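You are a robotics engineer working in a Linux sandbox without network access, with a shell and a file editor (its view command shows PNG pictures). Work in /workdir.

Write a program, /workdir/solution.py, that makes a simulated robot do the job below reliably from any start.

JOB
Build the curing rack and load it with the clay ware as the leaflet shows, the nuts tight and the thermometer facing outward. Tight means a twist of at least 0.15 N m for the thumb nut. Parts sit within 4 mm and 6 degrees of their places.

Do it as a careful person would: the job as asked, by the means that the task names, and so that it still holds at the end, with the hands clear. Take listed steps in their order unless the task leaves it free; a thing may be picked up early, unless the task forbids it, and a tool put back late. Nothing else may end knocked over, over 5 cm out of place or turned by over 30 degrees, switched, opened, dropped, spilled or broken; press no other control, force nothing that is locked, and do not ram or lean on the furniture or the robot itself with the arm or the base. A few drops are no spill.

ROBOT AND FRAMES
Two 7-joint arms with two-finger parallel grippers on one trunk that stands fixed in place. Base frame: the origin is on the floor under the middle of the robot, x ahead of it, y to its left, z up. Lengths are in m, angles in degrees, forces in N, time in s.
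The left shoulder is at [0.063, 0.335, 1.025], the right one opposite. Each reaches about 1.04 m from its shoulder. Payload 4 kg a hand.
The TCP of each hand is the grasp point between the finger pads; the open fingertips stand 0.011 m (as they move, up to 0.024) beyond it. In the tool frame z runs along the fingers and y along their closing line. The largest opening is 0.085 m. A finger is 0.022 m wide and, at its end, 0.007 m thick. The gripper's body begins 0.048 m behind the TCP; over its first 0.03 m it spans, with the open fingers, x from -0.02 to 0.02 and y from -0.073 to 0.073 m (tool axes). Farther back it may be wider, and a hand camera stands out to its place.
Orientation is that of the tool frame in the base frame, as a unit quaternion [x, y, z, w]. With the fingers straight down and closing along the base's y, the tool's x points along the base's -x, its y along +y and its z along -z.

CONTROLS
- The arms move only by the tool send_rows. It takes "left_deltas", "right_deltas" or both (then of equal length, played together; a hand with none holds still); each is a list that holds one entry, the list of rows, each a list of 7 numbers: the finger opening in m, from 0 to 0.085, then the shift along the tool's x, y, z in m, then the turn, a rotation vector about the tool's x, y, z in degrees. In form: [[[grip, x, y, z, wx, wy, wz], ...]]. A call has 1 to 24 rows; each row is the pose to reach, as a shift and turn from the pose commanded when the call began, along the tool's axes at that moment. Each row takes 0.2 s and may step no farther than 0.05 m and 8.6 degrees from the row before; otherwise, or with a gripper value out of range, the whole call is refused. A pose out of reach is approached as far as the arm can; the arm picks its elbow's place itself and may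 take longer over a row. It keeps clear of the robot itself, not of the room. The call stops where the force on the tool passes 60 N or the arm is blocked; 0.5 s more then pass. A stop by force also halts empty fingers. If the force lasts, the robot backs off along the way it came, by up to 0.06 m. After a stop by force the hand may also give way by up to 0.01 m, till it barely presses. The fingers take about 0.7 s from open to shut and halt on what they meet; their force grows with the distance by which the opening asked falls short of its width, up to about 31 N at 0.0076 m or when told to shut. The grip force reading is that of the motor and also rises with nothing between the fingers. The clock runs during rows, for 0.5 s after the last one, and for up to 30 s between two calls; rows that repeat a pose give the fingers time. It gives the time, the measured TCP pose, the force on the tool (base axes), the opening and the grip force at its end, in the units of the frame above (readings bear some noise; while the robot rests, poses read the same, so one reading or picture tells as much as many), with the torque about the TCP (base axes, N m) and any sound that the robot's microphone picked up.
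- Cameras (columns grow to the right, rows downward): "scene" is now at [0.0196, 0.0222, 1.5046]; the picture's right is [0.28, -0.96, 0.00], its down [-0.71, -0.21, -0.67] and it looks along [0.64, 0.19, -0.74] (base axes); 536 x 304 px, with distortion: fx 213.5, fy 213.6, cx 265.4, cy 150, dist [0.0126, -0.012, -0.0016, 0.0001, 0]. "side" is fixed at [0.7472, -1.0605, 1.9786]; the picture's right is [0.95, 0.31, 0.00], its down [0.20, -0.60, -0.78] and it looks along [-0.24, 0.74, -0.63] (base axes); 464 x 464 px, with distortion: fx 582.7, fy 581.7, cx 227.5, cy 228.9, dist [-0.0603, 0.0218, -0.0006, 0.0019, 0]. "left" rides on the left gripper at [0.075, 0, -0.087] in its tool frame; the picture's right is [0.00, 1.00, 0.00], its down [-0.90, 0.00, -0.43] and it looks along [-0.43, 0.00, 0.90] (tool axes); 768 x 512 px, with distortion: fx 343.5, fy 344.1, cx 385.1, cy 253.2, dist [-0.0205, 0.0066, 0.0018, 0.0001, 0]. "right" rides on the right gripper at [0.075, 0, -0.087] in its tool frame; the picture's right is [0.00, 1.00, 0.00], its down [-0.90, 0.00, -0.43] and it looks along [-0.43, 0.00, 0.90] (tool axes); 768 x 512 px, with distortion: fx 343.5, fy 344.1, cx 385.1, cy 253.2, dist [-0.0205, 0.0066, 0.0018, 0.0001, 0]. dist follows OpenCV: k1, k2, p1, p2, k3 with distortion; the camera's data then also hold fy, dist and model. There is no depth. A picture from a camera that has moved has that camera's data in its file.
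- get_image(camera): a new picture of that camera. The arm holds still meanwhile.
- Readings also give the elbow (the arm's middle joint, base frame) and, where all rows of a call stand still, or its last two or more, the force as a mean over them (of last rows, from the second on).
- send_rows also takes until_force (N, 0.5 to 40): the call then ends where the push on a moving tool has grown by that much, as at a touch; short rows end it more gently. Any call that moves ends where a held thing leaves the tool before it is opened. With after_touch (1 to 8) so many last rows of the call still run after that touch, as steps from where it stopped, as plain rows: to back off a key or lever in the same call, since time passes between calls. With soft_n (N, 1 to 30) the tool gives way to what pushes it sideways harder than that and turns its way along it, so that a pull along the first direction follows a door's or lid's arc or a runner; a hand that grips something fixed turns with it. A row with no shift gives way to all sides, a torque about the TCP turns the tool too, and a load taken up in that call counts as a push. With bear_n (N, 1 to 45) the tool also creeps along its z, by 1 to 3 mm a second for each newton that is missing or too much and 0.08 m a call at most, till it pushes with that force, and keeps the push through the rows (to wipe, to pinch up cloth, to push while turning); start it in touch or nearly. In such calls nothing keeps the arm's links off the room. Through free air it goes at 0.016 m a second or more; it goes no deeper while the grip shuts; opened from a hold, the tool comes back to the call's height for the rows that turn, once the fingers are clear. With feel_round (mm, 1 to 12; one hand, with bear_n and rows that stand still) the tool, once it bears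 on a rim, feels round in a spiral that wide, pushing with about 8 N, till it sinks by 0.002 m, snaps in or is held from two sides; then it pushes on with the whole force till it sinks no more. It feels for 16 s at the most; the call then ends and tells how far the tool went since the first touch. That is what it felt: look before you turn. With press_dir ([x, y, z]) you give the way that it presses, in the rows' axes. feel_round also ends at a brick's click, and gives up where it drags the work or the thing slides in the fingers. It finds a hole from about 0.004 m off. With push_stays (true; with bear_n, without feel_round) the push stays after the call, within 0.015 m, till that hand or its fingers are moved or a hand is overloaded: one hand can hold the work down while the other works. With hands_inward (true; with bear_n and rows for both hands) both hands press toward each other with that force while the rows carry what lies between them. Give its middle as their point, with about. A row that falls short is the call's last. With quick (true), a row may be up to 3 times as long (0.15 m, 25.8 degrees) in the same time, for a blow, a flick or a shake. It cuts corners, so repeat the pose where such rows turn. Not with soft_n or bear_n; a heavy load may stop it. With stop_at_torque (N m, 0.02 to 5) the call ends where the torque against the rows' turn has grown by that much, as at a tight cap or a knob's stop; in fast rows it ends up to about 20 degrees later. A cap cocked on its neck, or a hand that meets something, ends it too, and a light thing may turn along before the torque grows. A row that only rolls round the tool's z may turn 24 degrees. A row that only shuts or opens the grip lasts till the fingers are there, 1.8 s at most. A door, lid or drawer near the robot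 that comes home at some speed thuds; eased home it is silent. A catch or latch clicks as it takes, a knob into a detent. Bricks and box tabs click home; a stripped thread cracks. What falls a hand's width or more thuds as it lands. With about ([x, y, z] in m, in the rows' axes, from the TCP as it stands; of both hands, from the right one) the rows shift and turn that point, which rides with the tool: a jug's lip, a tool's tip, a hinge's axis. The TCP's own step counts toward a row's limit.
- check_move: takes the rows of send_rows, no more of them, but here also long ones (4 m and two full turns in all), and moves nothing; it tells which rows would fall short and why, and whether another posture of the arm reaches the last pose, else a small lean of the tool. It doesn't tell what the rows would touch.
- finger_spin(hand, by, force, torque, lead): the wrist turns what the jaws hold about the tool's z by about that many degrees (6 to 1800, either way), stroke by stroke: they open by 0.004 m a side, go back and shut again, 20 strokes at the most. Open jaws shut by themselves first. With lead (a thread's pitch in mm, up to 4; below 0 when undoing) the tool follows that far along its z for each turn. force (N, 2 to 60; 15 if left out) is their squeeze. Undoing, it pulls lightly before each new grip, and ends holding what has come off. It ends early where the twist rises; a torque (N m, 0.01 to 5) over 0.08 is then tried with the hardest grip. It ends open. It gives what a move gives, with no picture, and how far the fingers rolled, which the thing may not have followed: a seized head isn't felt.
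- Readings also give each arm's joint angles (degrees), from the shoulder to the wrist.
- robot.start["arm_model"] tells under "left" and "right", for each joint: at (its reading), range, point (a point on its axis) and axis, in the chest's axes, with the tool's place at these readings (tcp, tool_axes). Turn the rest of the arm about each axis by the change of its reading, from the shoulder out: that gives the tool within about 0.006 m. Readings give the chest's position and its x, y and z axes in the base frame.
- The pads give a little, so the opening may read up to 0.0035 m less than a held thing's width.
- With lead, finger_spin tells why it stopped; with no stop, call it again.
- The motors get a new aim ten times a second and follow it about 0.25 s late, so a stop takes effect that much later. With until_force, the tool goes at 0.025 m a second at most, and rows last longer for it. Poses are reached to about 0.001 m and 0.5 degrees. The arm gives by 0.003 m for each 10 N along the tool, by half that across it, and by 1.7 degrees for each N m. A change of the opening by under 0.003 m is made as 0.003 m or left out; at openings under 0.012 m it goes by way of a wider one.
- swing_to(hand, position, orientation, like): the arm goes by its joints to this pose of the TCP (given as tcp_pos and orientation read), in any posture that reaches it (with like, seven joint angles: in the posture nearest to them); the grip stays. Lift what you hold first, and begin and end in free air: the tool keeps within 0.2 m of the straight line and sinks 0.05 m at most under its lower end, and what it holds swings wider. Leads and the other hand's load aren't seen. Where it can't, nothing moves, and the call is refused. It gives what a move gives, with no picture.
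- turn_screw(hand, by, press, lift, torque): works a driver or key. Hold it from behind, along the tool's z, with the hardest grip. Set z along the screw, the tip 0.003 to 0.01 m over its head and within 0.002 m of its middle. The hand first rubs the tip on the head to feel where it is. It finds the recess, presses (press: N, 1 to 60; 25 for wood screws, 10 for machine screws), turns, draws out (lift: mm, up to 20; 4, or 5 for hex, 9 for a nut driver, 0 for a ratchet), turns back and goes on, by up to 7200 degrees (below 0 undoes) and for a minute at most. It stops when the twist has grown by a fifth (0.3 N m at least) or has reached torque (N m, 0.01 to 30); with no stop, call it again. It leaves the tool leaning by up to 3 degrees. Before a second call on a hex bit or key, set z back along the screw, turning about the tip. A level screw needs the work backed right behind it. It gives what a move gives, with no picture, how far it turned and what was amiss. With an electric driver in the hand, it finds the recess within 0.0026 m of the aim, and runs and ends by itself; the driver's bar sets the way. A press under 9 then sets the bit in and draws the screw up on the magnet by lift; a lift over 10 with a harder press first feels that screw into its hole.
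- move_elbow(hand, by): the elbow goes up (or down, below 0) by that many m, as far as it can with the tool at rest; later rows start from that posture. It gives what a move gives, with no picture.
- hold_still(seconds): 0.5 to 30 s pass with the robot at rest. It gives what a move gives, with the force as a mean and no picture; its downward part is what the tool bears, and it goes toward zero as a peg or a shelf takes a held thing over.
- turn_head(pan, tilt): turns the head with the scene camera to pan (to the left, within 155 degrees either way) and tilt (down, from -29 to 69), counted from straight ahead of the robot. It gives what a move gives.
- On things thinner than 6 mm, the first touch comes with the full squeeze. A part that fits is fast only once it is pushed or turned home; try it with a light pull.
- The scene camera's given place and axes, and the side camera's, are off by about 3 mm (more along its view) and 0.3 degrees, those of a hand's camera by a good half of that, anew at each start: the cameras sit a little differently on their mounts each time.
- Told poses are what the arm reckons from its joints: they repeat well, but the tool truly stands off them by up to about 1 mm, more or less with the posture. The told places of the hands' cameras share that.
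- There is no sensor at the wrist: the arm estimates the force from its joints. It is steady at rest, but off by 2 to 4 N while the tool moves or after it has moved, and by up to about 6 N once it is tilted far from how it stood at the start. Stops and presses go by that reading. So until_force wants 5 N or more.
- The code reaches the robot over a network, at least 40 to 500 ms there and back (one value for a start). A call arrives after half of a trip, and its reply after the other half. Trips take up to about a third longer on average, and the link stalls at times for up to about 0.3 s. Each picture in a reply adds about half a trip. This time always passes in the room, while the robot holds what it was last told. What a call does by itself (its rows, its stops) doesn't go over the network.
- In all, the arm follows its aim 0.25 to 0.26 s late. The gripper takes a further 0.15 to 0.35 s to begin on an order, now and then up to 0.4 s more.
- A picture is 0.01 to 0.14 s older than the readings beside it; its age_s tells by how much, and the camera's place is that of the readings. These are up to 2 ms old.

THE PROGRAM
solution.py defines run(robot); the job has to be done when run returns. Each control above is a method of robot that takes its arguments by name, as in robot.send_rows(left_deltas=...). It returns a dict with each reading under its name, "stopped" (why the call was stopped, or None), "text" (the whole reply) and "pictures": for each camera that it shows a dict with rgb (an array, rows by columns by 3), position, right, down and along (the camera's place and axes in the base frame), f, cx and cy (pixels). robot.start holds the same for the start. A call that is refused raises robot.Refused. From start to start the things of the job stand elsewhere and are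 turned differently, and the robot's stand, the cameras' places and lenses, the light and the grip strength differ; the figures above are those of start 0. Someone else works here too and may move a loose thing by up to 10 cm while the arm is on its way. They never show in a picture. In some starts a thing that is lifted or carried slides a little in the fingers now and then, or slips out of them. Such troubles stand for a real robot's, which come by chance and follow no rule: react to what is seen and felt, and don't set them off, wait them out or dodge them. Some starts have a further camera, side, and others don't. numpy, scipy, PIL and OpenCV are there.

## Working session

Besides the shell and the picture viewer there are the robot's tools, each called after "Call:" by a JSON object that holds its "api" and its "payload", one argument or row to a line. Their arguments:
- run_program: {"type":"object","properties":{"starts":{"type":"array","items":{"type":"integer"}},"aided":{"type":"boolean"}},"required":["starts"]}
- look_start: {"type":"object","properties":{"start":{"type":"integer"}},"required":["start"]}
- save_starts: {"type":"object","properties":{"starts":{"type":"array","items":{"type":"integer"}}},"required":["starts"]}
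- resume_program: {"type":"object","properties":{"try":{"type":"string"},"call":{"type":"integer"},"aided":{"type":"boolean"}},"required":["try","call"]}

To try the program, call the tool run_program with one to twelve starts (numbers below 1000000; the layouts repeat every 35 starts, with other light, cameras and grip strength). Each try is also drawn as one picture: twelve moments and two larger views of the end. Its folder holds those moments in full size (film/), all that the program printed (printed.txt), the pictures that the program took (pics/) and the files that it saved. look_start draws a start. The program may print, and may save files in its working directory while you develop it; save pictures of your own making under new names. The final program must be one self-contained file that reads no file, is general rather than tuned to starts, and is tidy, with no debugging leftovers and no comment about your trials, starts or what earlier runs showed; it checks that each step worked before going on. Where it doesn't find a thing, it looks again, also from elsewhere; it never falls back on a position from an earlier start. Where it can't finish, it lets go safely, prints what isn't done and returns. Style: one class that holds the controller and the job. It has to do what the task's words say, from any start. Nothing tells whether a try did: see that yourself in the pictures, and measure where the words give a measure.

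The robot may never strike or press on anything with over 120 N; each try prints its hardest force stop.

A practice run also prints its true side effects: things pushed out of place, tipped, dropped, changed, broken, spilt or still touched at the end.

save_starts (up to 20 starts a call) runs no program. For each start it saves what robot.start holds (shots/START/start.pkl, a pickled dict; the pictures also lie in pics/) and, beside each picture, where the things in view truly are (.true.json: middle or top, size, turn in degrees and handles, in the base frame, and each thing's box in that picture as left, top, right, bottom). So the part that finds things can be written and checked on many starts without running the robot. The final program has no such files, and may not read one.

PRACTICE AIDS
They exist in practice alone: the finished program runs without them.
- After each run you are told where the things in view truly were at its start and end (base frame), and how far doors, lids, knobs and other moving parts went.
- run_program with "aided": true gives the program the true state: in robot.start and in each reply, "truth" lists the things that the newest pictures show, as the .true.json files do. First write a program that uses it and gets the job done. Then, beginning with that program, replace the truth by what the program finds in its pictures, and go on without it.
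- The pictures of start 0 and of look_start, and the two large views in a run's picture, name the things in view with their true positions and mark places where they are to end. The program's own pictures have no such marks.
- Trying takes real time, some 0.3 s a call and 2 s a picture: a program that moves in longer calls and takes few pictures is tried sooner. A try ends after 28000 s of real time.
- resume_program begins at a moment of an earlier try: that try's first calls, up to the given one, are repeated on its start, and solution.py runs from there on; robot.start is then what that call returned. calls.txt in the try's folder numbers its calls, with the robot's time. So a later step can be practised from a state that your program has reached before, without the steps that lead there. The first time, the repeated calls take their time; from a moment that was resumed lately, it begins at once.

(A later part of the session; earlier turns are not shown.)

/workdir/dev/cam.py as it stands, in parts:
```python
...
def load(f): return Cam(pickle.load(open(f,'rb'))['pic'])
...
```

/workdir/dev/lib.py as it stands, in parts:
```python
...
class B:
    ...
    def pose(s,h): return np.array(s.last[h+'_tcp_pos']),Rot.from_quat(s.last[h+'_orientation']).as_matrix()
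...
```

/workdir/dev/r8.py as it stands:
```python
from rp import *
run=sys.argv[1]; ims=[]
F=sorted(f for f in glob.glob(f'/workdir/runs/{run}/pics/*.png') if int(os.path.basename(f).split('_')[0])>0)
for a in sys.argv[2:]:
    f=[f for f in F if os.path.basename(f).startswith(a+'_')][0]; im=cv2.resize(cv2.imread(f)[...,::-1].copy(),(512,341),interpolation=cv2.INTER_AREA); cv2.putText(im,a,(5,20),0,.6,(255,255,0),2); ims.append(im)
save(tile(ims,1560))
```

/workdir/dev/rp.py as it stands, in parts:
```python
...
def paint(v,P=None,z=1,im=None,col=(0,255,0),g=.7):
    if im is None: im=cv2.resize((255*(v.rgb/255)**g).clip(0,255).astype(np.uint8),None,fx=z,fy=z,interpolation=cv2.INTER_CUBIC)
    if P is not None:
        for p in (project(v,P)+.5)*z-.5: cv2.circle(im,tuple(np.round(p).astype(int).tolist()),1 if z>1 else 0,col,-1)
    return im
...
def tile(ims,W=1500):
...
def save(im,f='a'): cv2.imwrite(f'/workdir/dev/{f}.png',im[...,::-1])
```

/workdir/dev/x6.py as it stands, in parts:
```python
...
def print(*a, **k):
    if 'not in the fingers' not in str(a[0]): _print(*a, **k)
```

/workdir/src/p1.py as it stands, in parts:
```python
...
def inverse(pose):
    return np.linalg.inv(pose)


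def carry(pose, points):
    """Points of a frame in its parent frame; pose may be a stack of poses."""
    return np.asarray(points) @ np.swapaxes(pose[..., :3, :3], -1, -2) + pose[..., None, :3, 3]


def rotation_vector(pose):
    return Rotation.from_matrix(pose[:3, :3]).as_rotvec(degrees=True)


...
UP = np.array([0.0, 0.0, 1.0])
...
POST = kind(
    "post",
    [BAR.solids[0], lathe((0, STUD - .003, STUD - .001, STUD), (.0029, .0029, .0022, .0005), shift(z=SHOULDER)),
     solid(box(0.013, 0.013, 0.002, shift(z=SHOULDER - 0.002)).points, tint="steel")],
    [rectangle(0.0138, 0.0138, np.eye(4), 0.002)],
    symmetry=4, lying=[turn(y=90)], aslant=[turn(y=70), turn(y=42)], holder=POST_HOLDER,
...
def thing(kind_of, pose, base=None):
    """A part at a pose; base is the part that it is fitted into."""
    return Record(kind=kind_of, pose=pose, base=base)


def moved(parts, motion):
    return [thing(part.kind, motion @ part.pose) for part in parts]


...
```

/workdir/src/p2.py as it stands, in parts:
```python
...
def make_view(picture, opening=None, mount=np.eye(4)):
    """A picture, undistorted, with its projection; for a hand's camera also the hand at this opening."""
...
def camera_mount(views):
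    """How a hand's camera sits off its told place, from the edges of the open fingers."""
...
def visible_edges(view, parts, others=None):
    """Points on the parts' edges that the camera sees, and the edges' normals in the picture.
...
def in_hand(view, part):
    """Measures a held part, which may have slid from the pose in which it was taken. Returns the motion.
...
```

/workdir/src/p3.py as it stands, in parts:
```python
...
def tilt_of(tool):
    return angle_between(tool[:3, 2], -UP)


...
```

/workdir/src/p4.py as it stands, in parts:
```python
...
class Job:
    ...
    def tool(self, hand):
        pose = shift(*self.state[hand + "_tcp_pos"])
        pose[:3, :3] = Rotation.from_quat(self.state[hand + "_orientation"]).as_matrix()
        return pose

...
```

View /workdir/dev/a.png

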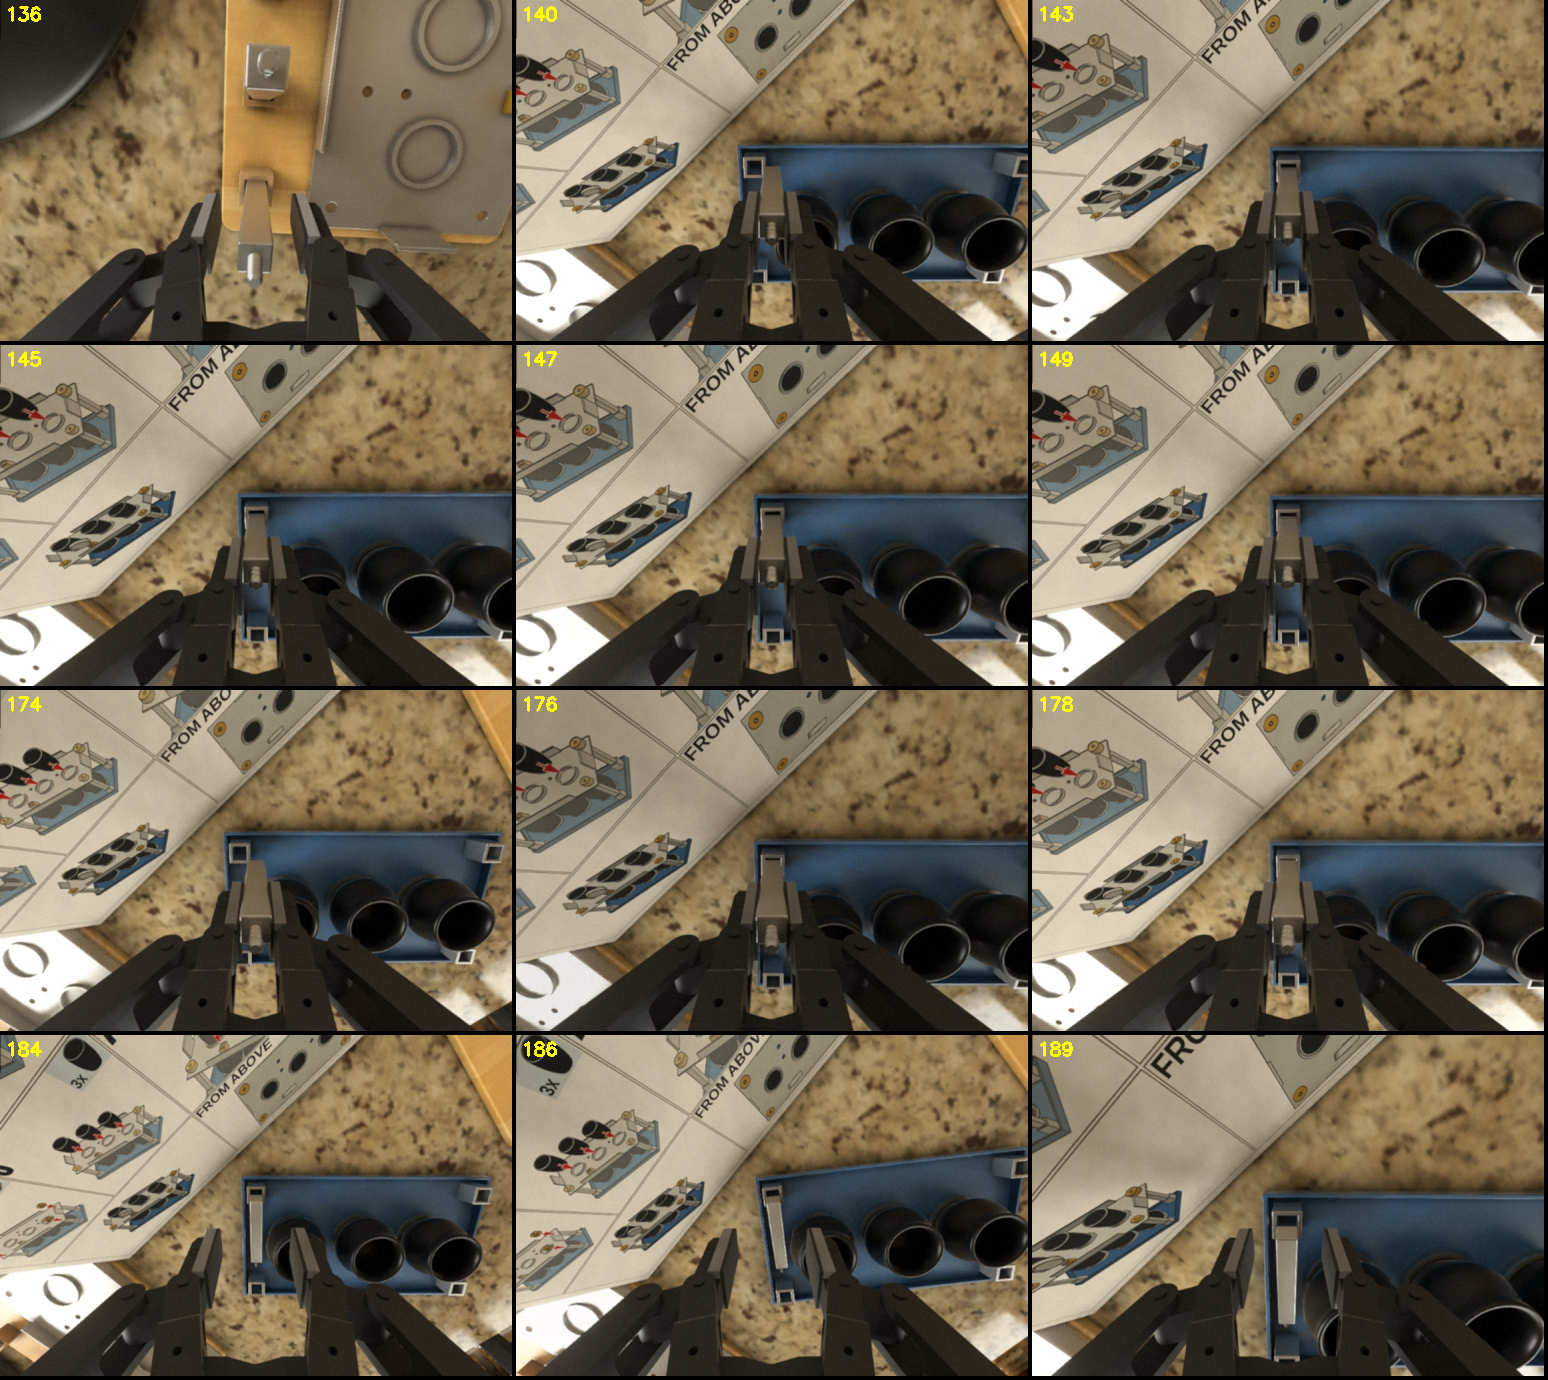

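```bash
cd /workdir/dev; export OMP_NUM_THREADS=1 OPENBLAS_NUM_THREADS=1; cat >> rp.py <<'E'
import json
def raw(run,n):
    f=glob.glob(f'/workdir/runs/{run}/pics/{int(n):03d}_*.png')[0]
    return dict(json.load(open(f[:-3]+'json')),rgb=cv2.imread(f)[...,::-1].copy())
def raws(run): return sorted((int(b.split('_')[0]),b.split('_')[1][:-4]) for b in map(os.path.basename,glob.glob(f'/workdir/runs/{run}/pics/*.png')) if b[:3]!='000')
def mount_of(run,hand): return camera_mount([make_view(raw(run,n)) for n,h in raws(run) if h==hand][:3 if hand=='left' else 2]) if False else camera_mount([make_view(raw(run,n)) for n in [n for n,h in raws(run) if h==hand][:3 if hand=='left' else 2]])
E
cat > r9.py <<'E'
from rp import *
run='041_start114'; M=mount_of(run,'left'); ims=[]
grip=POST.grips[1]
for n in (140,143,149,174,178):
    v=make_view(raw(run,n),.0141,M); p=thing(POST,v.tool@inverse(grip))
    q=moved([p],in_hand(v,p))[0]; rel=inverse(p.pose)@q.pose
    print(n,'tool tilt',round(tilt_of(v.tool),1),'z',v.tool[2,3].round(4),'foot',q.pose[:3,3],'rel pad',(carry(rel,.06*UP)[0]-.06*UP)*1000,rotation_vector(rel).round(1))
    im=paint(v,visible_edges(v,[q],[])[0],3); im=paint(v,visible_edges(v,[p],[])[0],3,im,(255,0,0))
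    ims.append(im[220*3:420*3,335*3:435*3])
save(tile(ims,1700),'b')
E
python3 r9.py; python3 r8.py 041_start114 193 209 228 244 255 257 260 285 290 316 320 322; python3 -c "
import cv2,numpy as np
a=cv2.imread('a.png');b=cv2.imread('b.png');w=max(a.shape[1],b.shape[1]);p=lambda i:np.pad(i,((0,0),(0,w-i.shape[1]),(0,0)));cv2.imwrite('a.png',np.vstack([p(b),p(a)]))"
```

```text
140 tool tilt 10.0 z 1.0552 foot [0.6028 0.1282 0.9694] rel pad [ -1.9765  -0.178  -13.5465] [-0.3  0.2  0.1]
143 tool tilt 10.0 z 1.0381 foot [0.6187 0.1382 0.9659] rel pad [ 8.1884 -0.181  -2.2549] [-0.6 16.  -0. ]
149 tool tilt 10.7 z 1.0369 foot [0.6158 0.1403 0.9644] rel pad [-0.7771 -0.2873 -0.2677] [-0.4  0.8  0. ]
174 tool tilt 10.0 z 1.0691 foot [0.5984 0.1318 0.978 ] rel pad [  3.25     0.2394 -18.8601] [ 0.2  0.5 -0. ]
178 tool tilt 9.4 z 1.0384 foot [0.6209 0.1346 0.9827] rel pad [-7.8079  0.072  16.7467] [-0.4 -0.6 -0. ]
```

View /workdir/dev/a.png

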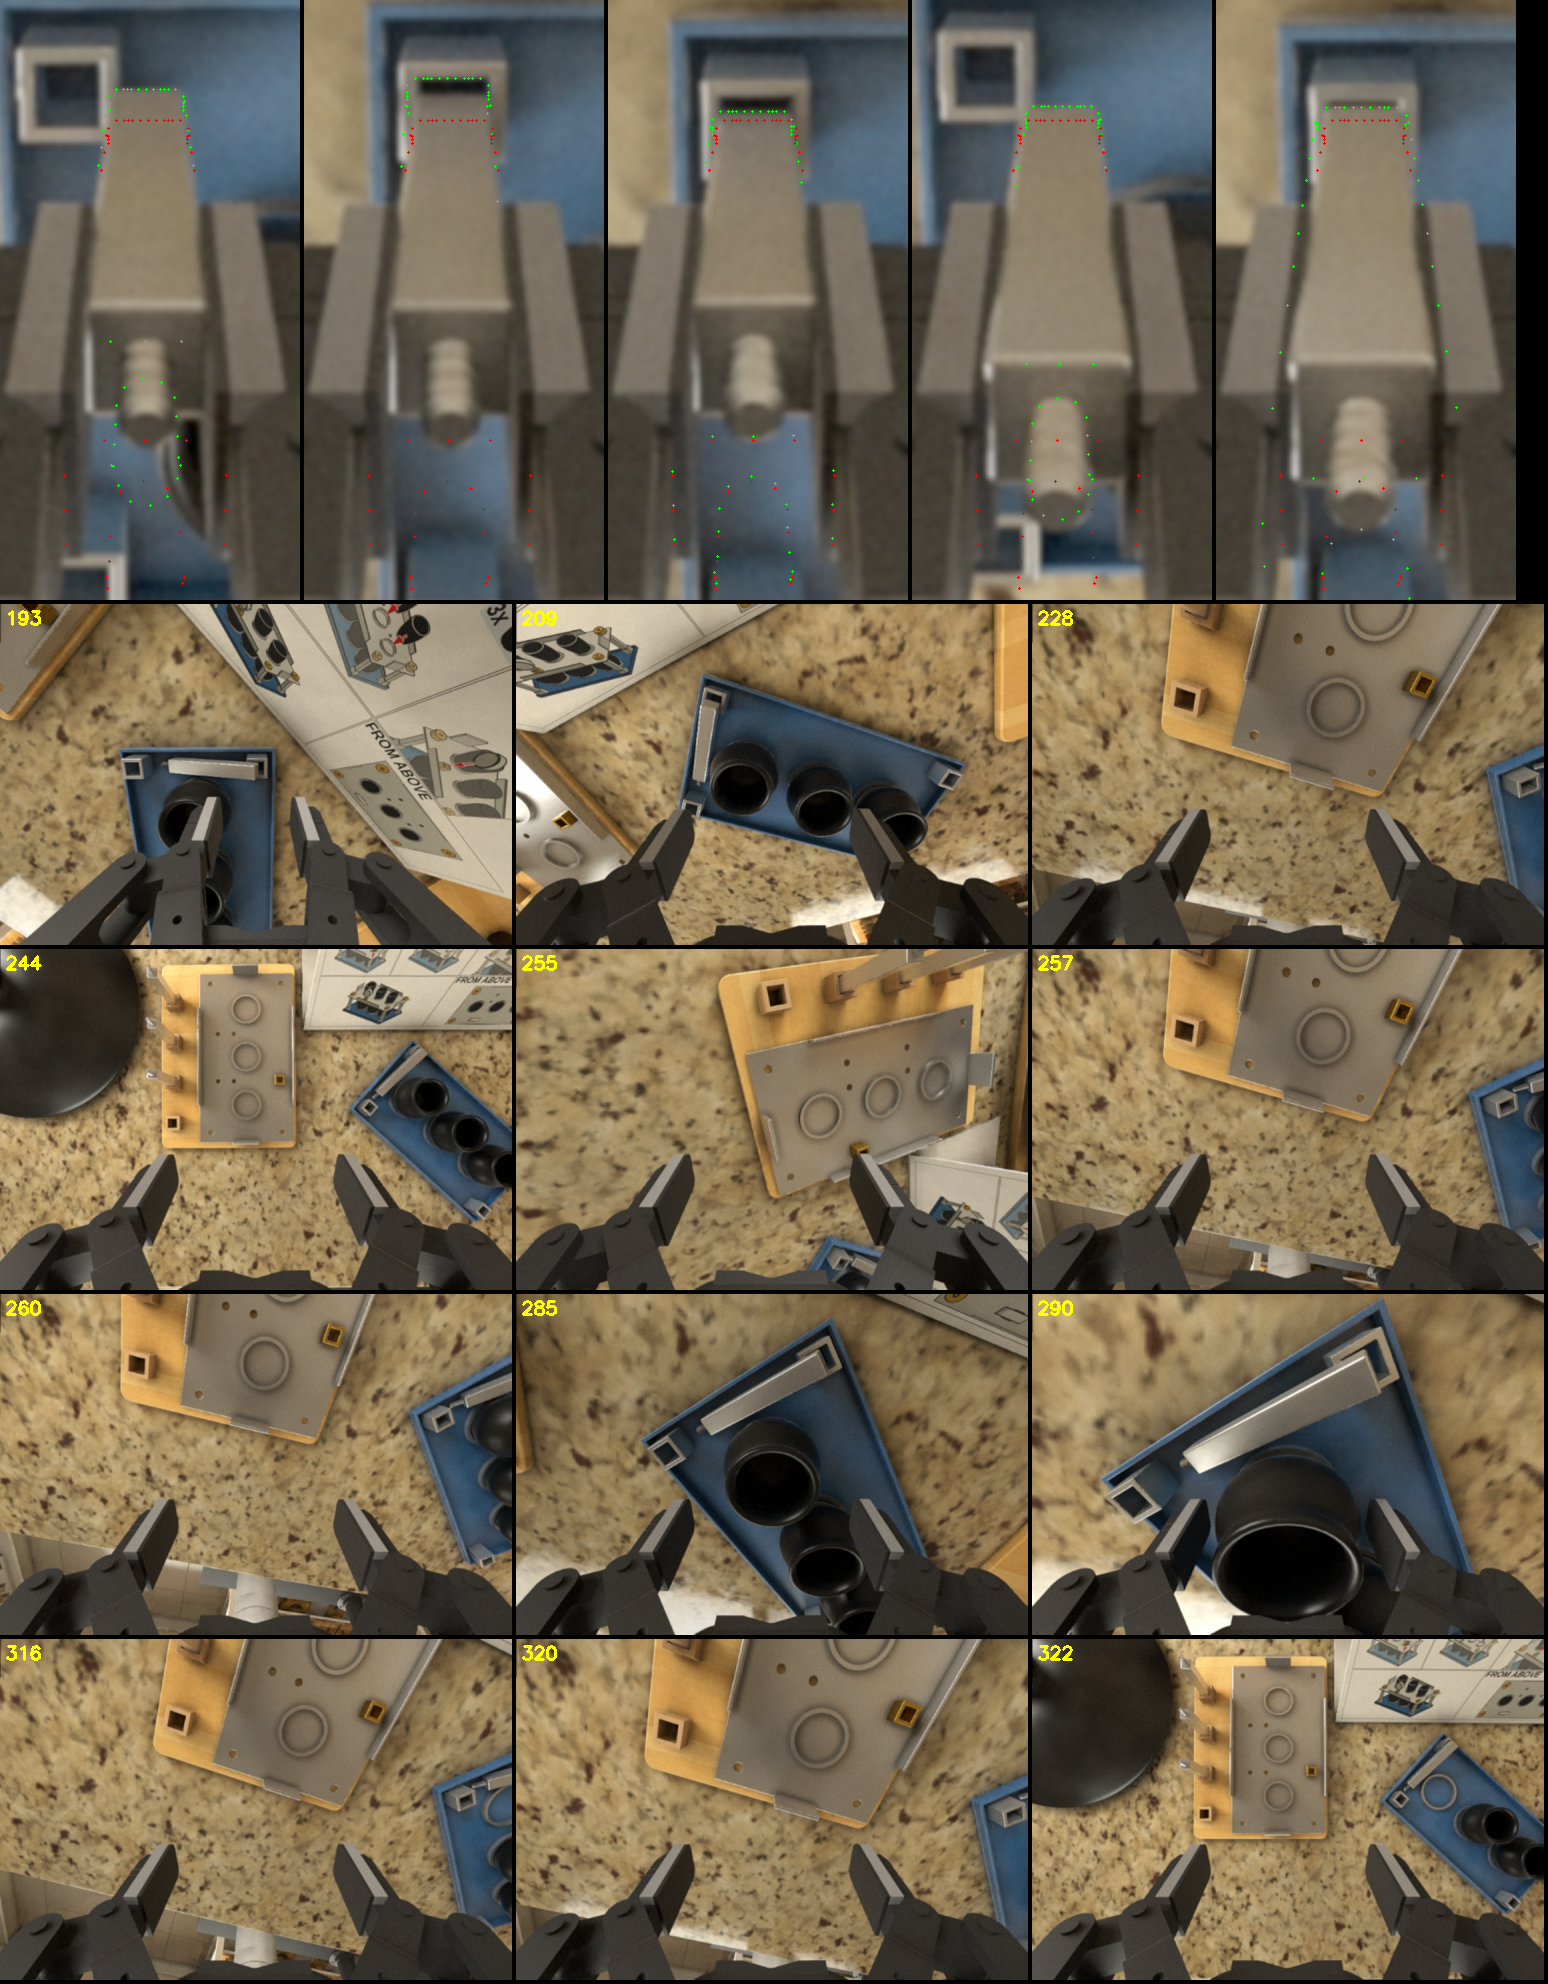

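```bash
cd /workdir && wc -l src/*.py && cat src/p1.py
```

```text
  285 src/p1.py
  547 src/p2.py
  295 src/p3.py
  723 src/p4.py
 1850 total
"""Builds the curing rack, loads the clay ware and fits the thermometer.

Every part is described once, by convex solids and drawn edges. That description
serves to find the part in the hand cameras' pictures, to measure it there, and to
keep the hands clear of it. Poses are 4 x 4 matrices, lengths metres, angles degrees.
A part's own frame has its origin in the middle of its foot and z upward.
"""
import itertools
from contextlib import suppress
from functools import lru_cache
from types import SimpleNamespace as Record

import cv2
import numpy as np
from scipy.optimize import least_squares
from scipy.spatial import ConvexHull
from scipy.spatial.transform import Rotation

# ---------------------------------------------------------------------- poses


def shift(x=0.0, y=0.0, z=0.0):
    pose = np.eye(4)
    pose[:3, 3] = x, y, z
    return pose


def turn(x=0.0, y=0.0, z=0.0):
    """The turn by a rotation vector."""
    pose = np.eye(4)
    pose[:3, :3] = cv2.Rodrigues(np.radians([x, y, z], dtype=float))[0]
    return pose


def inverse(pose):
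    return np.linalg.inv(pose)


def carry(pose, points):
    """Points of a frame in its parent frame; pose may be a stack of poses."""
    return np.asarray(points) @ np.swapaxes(pose[..., :3, :3], -1, -2) + pose[..., None, :3, 3]


def rotation_vector(pose):
    return Rotation.from_matrix(pose[:3, :3]).as_rotvec(degrees=True)


def norm(vectors):
    return np.linalg.norm(vectors, axis=-1)


def angle_between(a, b):
    return np.degrees(np.arccos(np.clip(a @ b / (norm(a) * norm(b)), -1, 1)))


def heading(pose):
    return np.degrees(np.arctan2(pose[1, 0], pose[0, 0]))


UP = np.array([0.0, 0.0, 1.0])
DOWN = turn(y=180)

# --------------------------------------------------------------------- shapes


def solid(points, skin=None, edges=(), tint=None):
    """A convex solid. skin holds dense surface points where it is curved."""
    points = np.asarray(points, float)
    planes = np.unique(ConvexHull(points).equations.round(6), axis=0)
    middle = (points.min(0) + points.max(0)) / 2
    return Record(points=points, planes=planes, skin=skin, edges=list(edges), tint=tint,
                  middle=middle, radius=norm(points - middle).max())


def line(a, b, spacing=0.012):
    """Sample points along a straight edge, each with the edge's direction."""
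    a, b = np.asarray(a, float), np.asarray(b, float)
    count = int(np.clip(round(2 + norm(b - a) / spacing), 2, 24)) if norm(b - a) > 0.006 else 0
    along = ((np.arange(count) + 1) / (count + 1))[:, None]
    return np.hstack([a + along * (b - a), np.tile((b - a) / norm(b - a), (count, 1))])


def circle(radius, pose, count=24):
    a = (np.arange(count) + 0.5) * 2 * np.pi / count
    rim, along = np.c_[np.cos(a), np.sin(a), 0 * a], np.c_[-np.sin(a), np.cos(a), 0 * a]
    return np.hstack([carry(pose, radius * rim), along @ pose[:3, :3].T])


def rectangle(length, width, pose, spacing=0.012):
    corners = carry(pose, np.array([[1, 1, 0], [-1, 1, 0], [-1, -1, 0], [1, -1, 0]]) * [length / 2, width / 2, 0])
    return np.vstack([line(corners[i - 1], corners[i], spacing) for i in range(4)])


def box(length, width, height, pose, tint=None):
    """A box that stands on the origin of pose."""
    corners = carry(pose, list(itertools.product((-length / 2, length / 2), (-width / 2, width / 2), (0, height))))
    edges = [rectangle(length, width, pose @ shift(z=height))]
    if height > 0.006:
        edges += [rectangle(length, width, pose)] + [line(corners[i], corners[i + 1]) for i in range(0, 8, 2)]
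    return solid(corners, edges=edges, tint=tint)


def lathe(heights, radii, pose=np.eye(4), tint=None):
    """A body of revolution about the z axis of pose."""
    def rings(count):
        return np.vstack([circle(r, pose @ shift(z=z), count)[:, :3] for z, r in zip(heights, radii)])
    return solid(rings(12), skin=rings(60), tint=tint)


def ring(inner, outer, height, pose):
    wall = lathe((0, height), (outer, outer), pose)
    return solid(wall.points, edges=[circle(r, pose @ shift(z=height)) for r in (inner, outer)])


def socket(inner, outer, height, pose, tint=None):
    tube = box(outer, outer, height, pose, tint)
    tube.edges.append(rectangle(inner, inner, pose @ shift(z=height)))
    return tube


def kind(name, solids, marks=(), symmetry=1, lying=(), aslant=(), holder=None, **more):
    """A kind of part. symmetry counts its like positions about z; lying and aslant list its fallen poses."""
    points = np.vstack([s.points for s in solids])
    middle = (points.min(0) + points.max(0)) / 2
    return Record(name=name, solids=solids, points=points, middle=middle, radius=norm(points - middle).max(),
                  planes=np.vstack([s.planes for s in solids]),
                  first_points=np.cumsum([0] + [len(s.points) for s in solids[:-1]]),
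                  first_planes=np.cumsum([0] + [len(s.planes) for s in solids[:-1]]),
                  edges=np.vstack([np.zeros((0, 6))] + [e for s in solids for e in s.edges] + list(marks)),
                  symmetry=symmetry, spins=[turn(z=360 * i / symmetry) for i in range(symmetry)],
                  lying=[shift(z=-carry(pose, points)[:, 2].min()) @ pose for pose in lying],
                  aslant=[shift(z=-carry(pose, points)[:, 2].min()) @ pose for pose in aslant],
                  holder=holder, **more)


# ---------------------------------------------------------------------- parts

COUNTER, BOARD, COUNTER_EDGE = 0.915, 0.925, 0.22
FLOOR, PLATE, SHOULDER, STUD, THREAD = 0.004, 0.003, 0.095, 0.0135, 0.0055
CORNERS = [(x, y) for x in (-0.132, 0.132) for y in (-0.063, 0.063)]
RINGS = (-0.084, 0.0, 0.084)
BRASS_SOCKET = shift(-0.042, -0.0579, PLATE)
ROUND = 24
DIAL = shift(z=0.045) @ turn(x=90)


def fingertip(opening):
    """How far the fingertips stand beyond the TCP."""
    return np.sqrt(0.0575 ** 2 - (opening / 2 - 0.0055) ** 2) - 0.033


def handling(width, opening, point, depth, entry, play, hover,
             spins=(0,), rolls=(0,), pitches=range(0, 360, 10), spare=0.002):
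    """How a part is gripped: across width, at a point depth behind the fingertips, these keeping spare over its foot.

    The hand looks at it from hover above the grip. It first meets its seat entry above its final height, and
    has to be brought there to within play."""
    grips = [shift(*point) @ turn(z=spin) @ turn(x=roll) @ turn(y=pitch) @ DOWN @ shift(z=depth - fingertip(width))
             for spin in spins for roll in rolls for pitch in pitches]
    return dict(width=width, opening=opening, grips=grips, entry=entry, play=play, hover=hover, spare=spare)


POST_HOLDER = kind("holder", [socket(0.0152, 0.0232, 0.02, np.eye(4))])
STEM_HOLDER = kind("holder", [socket(0.0112, 0.0192, 0.014, np.eye(4))])
PAN = kind(
    "pan",
    [box(0.3, 0.165, FLOOR, np.eye(4), "blue")]
    + [socket(0.0145, 0.0207, 0.0235, shift(x, y, FLOOR)) for x, y in CORNERS]
    + [ring(0.0282, 0.032, 0.005, shift(x, 0, FLOOR)) for x in RINGS]
    + [solid(box(0.3, 0.002, 0.0134, shift(y=y)).points) for y in (-0.0815, 0.0815)]
    + [solid(box(0.002, 0.165, 0.0134, shift(x=x)).points) for x in (-0.149, 0.149)],
    [rectangle(0.3 - wall, 0.165 - wall, shift(z=0.0134)) for wall in (0, 0.006)], symmetry=2)
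POT = kind(
    "pot",
    [lathe((0, .006, .015, .025, .033, .0575, .0605), (.0228, .0267, .0311, .0352, .0348, .0289, .0266), tint="dark")],
    symmetry=ROUND, lying=[turn(y=95), turn(y=180)],
    **handling(0.071, 0.085, 0.028 * UP, 0.012, entry=0.005, play=0.0015, hover=0.06))
BEAKER = kind(
    "beaker",
    [lathe((0, .006, .015, .025, .035, .045, .0515), (.0176, .0202, .0234, .0254, .0263, .0266, .0257), tint="dark")],
    [circle(0.0238, shift(z=0.0504), 32)], symmetry=ROUND, lying=[turn(y=85), turn(y=180)],
    **handling(0.0525, 0.07, 0.04 * UP, 0.016, entry=0.005, play=0.0015, hover=0.055))
BAR = kind("bar", [box(0.0138, 0.0138, SHOULDER, np.eye(4))])
TIP = kind("stud", [lathe((0, STUD - .001, STUD), (.0028, .0028, .002), shift(z=SHOULDER), "steel")],
           [line((0, y, SHOULDER + 0.001), (0, y, SHOULDER + STUD), 0.002) for y in (-0.0028, 0.0028)])
POST = kind(
    "post",
    [BAR.solids[0], lathe((0, STUD - .003, STUD - .001, STUD), (.0029, .0029, .0022, .0005), shift(z=SHOULDER)),
     solid(box(0.013, 0.013, 0.002, shift(z=SHOULDER - 0.002)).points, tint="steel")],
    [rectangle(0.0138, 0.0138, np.eye(4), 0.002)],
    symmetry=4, lying=[turn(y=90)], aslant=[turn(y=70), turn(y=42)], holder=POST_HOLDER,
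    **handling(0.014, 0.04, 0.06 * UP, 0.012, entry=0.024, play=0.0005, hover=0.075))
DECK = kind(
    "deck",
    [box(0.3003, 0.165, PLATE, np.eye(4)), socket(0.0106, 0.0166, 0.0156, BRASS_SOCKET, "brass")]
    + [ring(0.0224, 0.026, 0.005, shift(x, 0, PLATE)) for x in RINGS]
    + [box(0.17, 0.002, 0.0146, shift(0, y, PLATE)) for y in (-0.0813, 0.0813)]
    + [box(0.003, 0.0435, 0.0288, shift(x, 0, PLATE)) for x in (-0.1485, 0.1485)],
    [circle(0.0044, shift(x, y, PLATE), 12) for x, y in CORNERS]
    + [circle(0.0038, shift(x, y, PLATE), 10) for x in (-0.042, 0.042) for y in (0.022, 0.05)],
    **handling(0.0327, 0.043, (-0.04, -0.066, PLATE), 0, entry=STUD, play=0.0007, hover=0.07,
               spins=(0, 180), pitches=(0, 20, -20), spare=PLATE + 0.0005))
BRASS = kind("socket", DECK.solids[1:2])
NUT = kind(
    "nut",
    [lathe((0.004, 0.0149), (0.0126, 0.0126), tint="brass"), solid(lathe((0, 0.004), (0.007, 0.007)).points)],
    [circle(radius, shift(z=z), count) for radius, z, count in
     ((0.0126, 0.0149, 24), (0.0032, 0.0149, 16), (0.0126, 0.004, 24), (0.007, 0, 12), (0.0032, 0, 16))],
    symmetry=ROUND, lying=[turn(y=90), turn(y=180)],
    **handling(0.0256, 0.038, 0.009 * UP, 0.006, entry=0.0045, play=0.0007, hover=0.055, spare=0.003))
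CASE = kind("case", [lathe((-.007, -.0058, .0058, .007), (.0208, .022, .022, .0208), DIAL, "steel")])
STEM = kind(
    "stem", [box(0.01, 0.01, 0.024, np.eye(4))],
    [rectangle(0.01, 0.01, np.eye(4), 0.001)]
    + [line((x, y, 0), (x, y, 0.024), 0.002) for x in (-0.005, 0.005) for y in (-0.005, 0.005)])
THERMOMETER = kind(
    "thermometer", CASE.solids + STEM.solids,
    [circle(r, DIAL @ shift(z=z)) for r, z in ((0.0214, 0.0064), (0.0214, -0.0064), (0.0195, 0.007))]
    + [rectangle(0.01, 0.01, np.eye(4), 0.002)],
    lying=[turn(x=90), turn(x=-90)], holder=STEM_HOLDER,
    **handling(0.044, 0.06, 0.045 * UP, 0.012, entry=0.0156, play=0.0005, hover=0.055,
               spins=(90, -90), rolls=(0, 20, -20, 40, -40)))
SHEET = shift(z=0.002) @ turn(y=-60) @ shift(x=0.15)
LEAFLET = kind(
    "leaflet",
    [solid(list(itertools.product((0, 0.2), (-0.21, 0.21), (0,))) + [(0.15, y, 0.26) for y in (-0.21, 0.21)])],
    [rectangle(0.3, 0.42, SHEET)])


def thing(kind_of, pose, base=None):
    """A part at a pose; base is the part that it is fitted into."""
    return Record(kind=kind_of, pose=pose, base=base)


def moved(parts, motion):
    return [thing(part.kind, motion @ part.pose) for part in parts]


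def middle_of(part):
    return carry(part.pose, part.kind.middle)[0]


def displacement(part, motion):
    """How far the motion takes the part's middle."""
    return norm(carry(motion - np.eye(4), middle_of(part))[0])


def is_over(part, host):
    """Whether a part lies within the outline of the pan or the deck."""
    return (abs(carry(inverse(host.pose), middle_of(part))[0, :2]) < (0.15, 0.0825)).all()


def is_fallen(part):
    return part.pose[2, 2] < 0.8


# ----------------------------------------------------------------------- hand

CAMERA = shift(0.075, 0, -0.0872) @ turn(y=-25.512) @ turn(z=90)


@lru_cache(maxsize=None)
def hand_kind(millimetres):
    """The fingers and the palm at an opening, in the tool frame."""
    y, z = millimetres / 2000, fingertip(millimetres / 1000)
    sections = [(0.011, [(y, z), (y + .0068, z), (y + .0135, z - .018), (y + .0135, z - .0375), (y, z - .0375)]),
                (0.0135, [(y + .002, z - .04), (y + .0135, z - .025), (y + .032, z - .049), (y + .026, z - .058)]),
                (0.0195, [(y + .002, z - .042), (y + .011, z - .039), (y + .03, z - .052),
                          (.066, -.09), (.006, -.078)])]
    solids = [solid([(x, side * b, c) for x in (-half, half) for b, c in section])
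              for half, section in sections for side in (-1, 1)]
    solids.append(solid(box(0.04, 0.06, 0.03, shift(z=-0.083)).points))
    return kind("hand", solids)


WRIST = kind("wrist", [lathe((-.33, -.15, -.11, -.085), (.05, .047, .04, .036)),
                       box(0.03, 0.05, 0.06, shift(-0.055, 0, -0.16)), box(0.06, 0.05, 0.09, shift(0.078, 0, -0.17))])
FINGER_EDGES = [  # of one open finger, in mm, with the darker side always the same; and their sample counts
    ((10.5, -48.42, 8.62), (10.49, -41.86, 8.52), 3), ((6.85, -42.48, 11.41), (-5.52, -42.43, 11.34), 4),
    ((-11.22, -42.65, 6.84), (-11.43, -42.75, -24.49), 8), ((10.65, -44.2, -24.6), (10.45, -44.33, 6.98), 8),
    ((10.64, -49.29, 0.62), (10.66, -49.16, 7.67), 3), ((10.38, -48.7, -25.36), (10.45, -44.31, -25.25), 3),
    ((11.79, -33.41, -43.1), (11.8, -24.2, -53.85), 8), ((17.06, -13.19, -51.99), (17.09, -7.06, -52.01), 5),
    ((18.3, -6.22, -52.91), (15.72, -0.6, -52.94), 4)]
```

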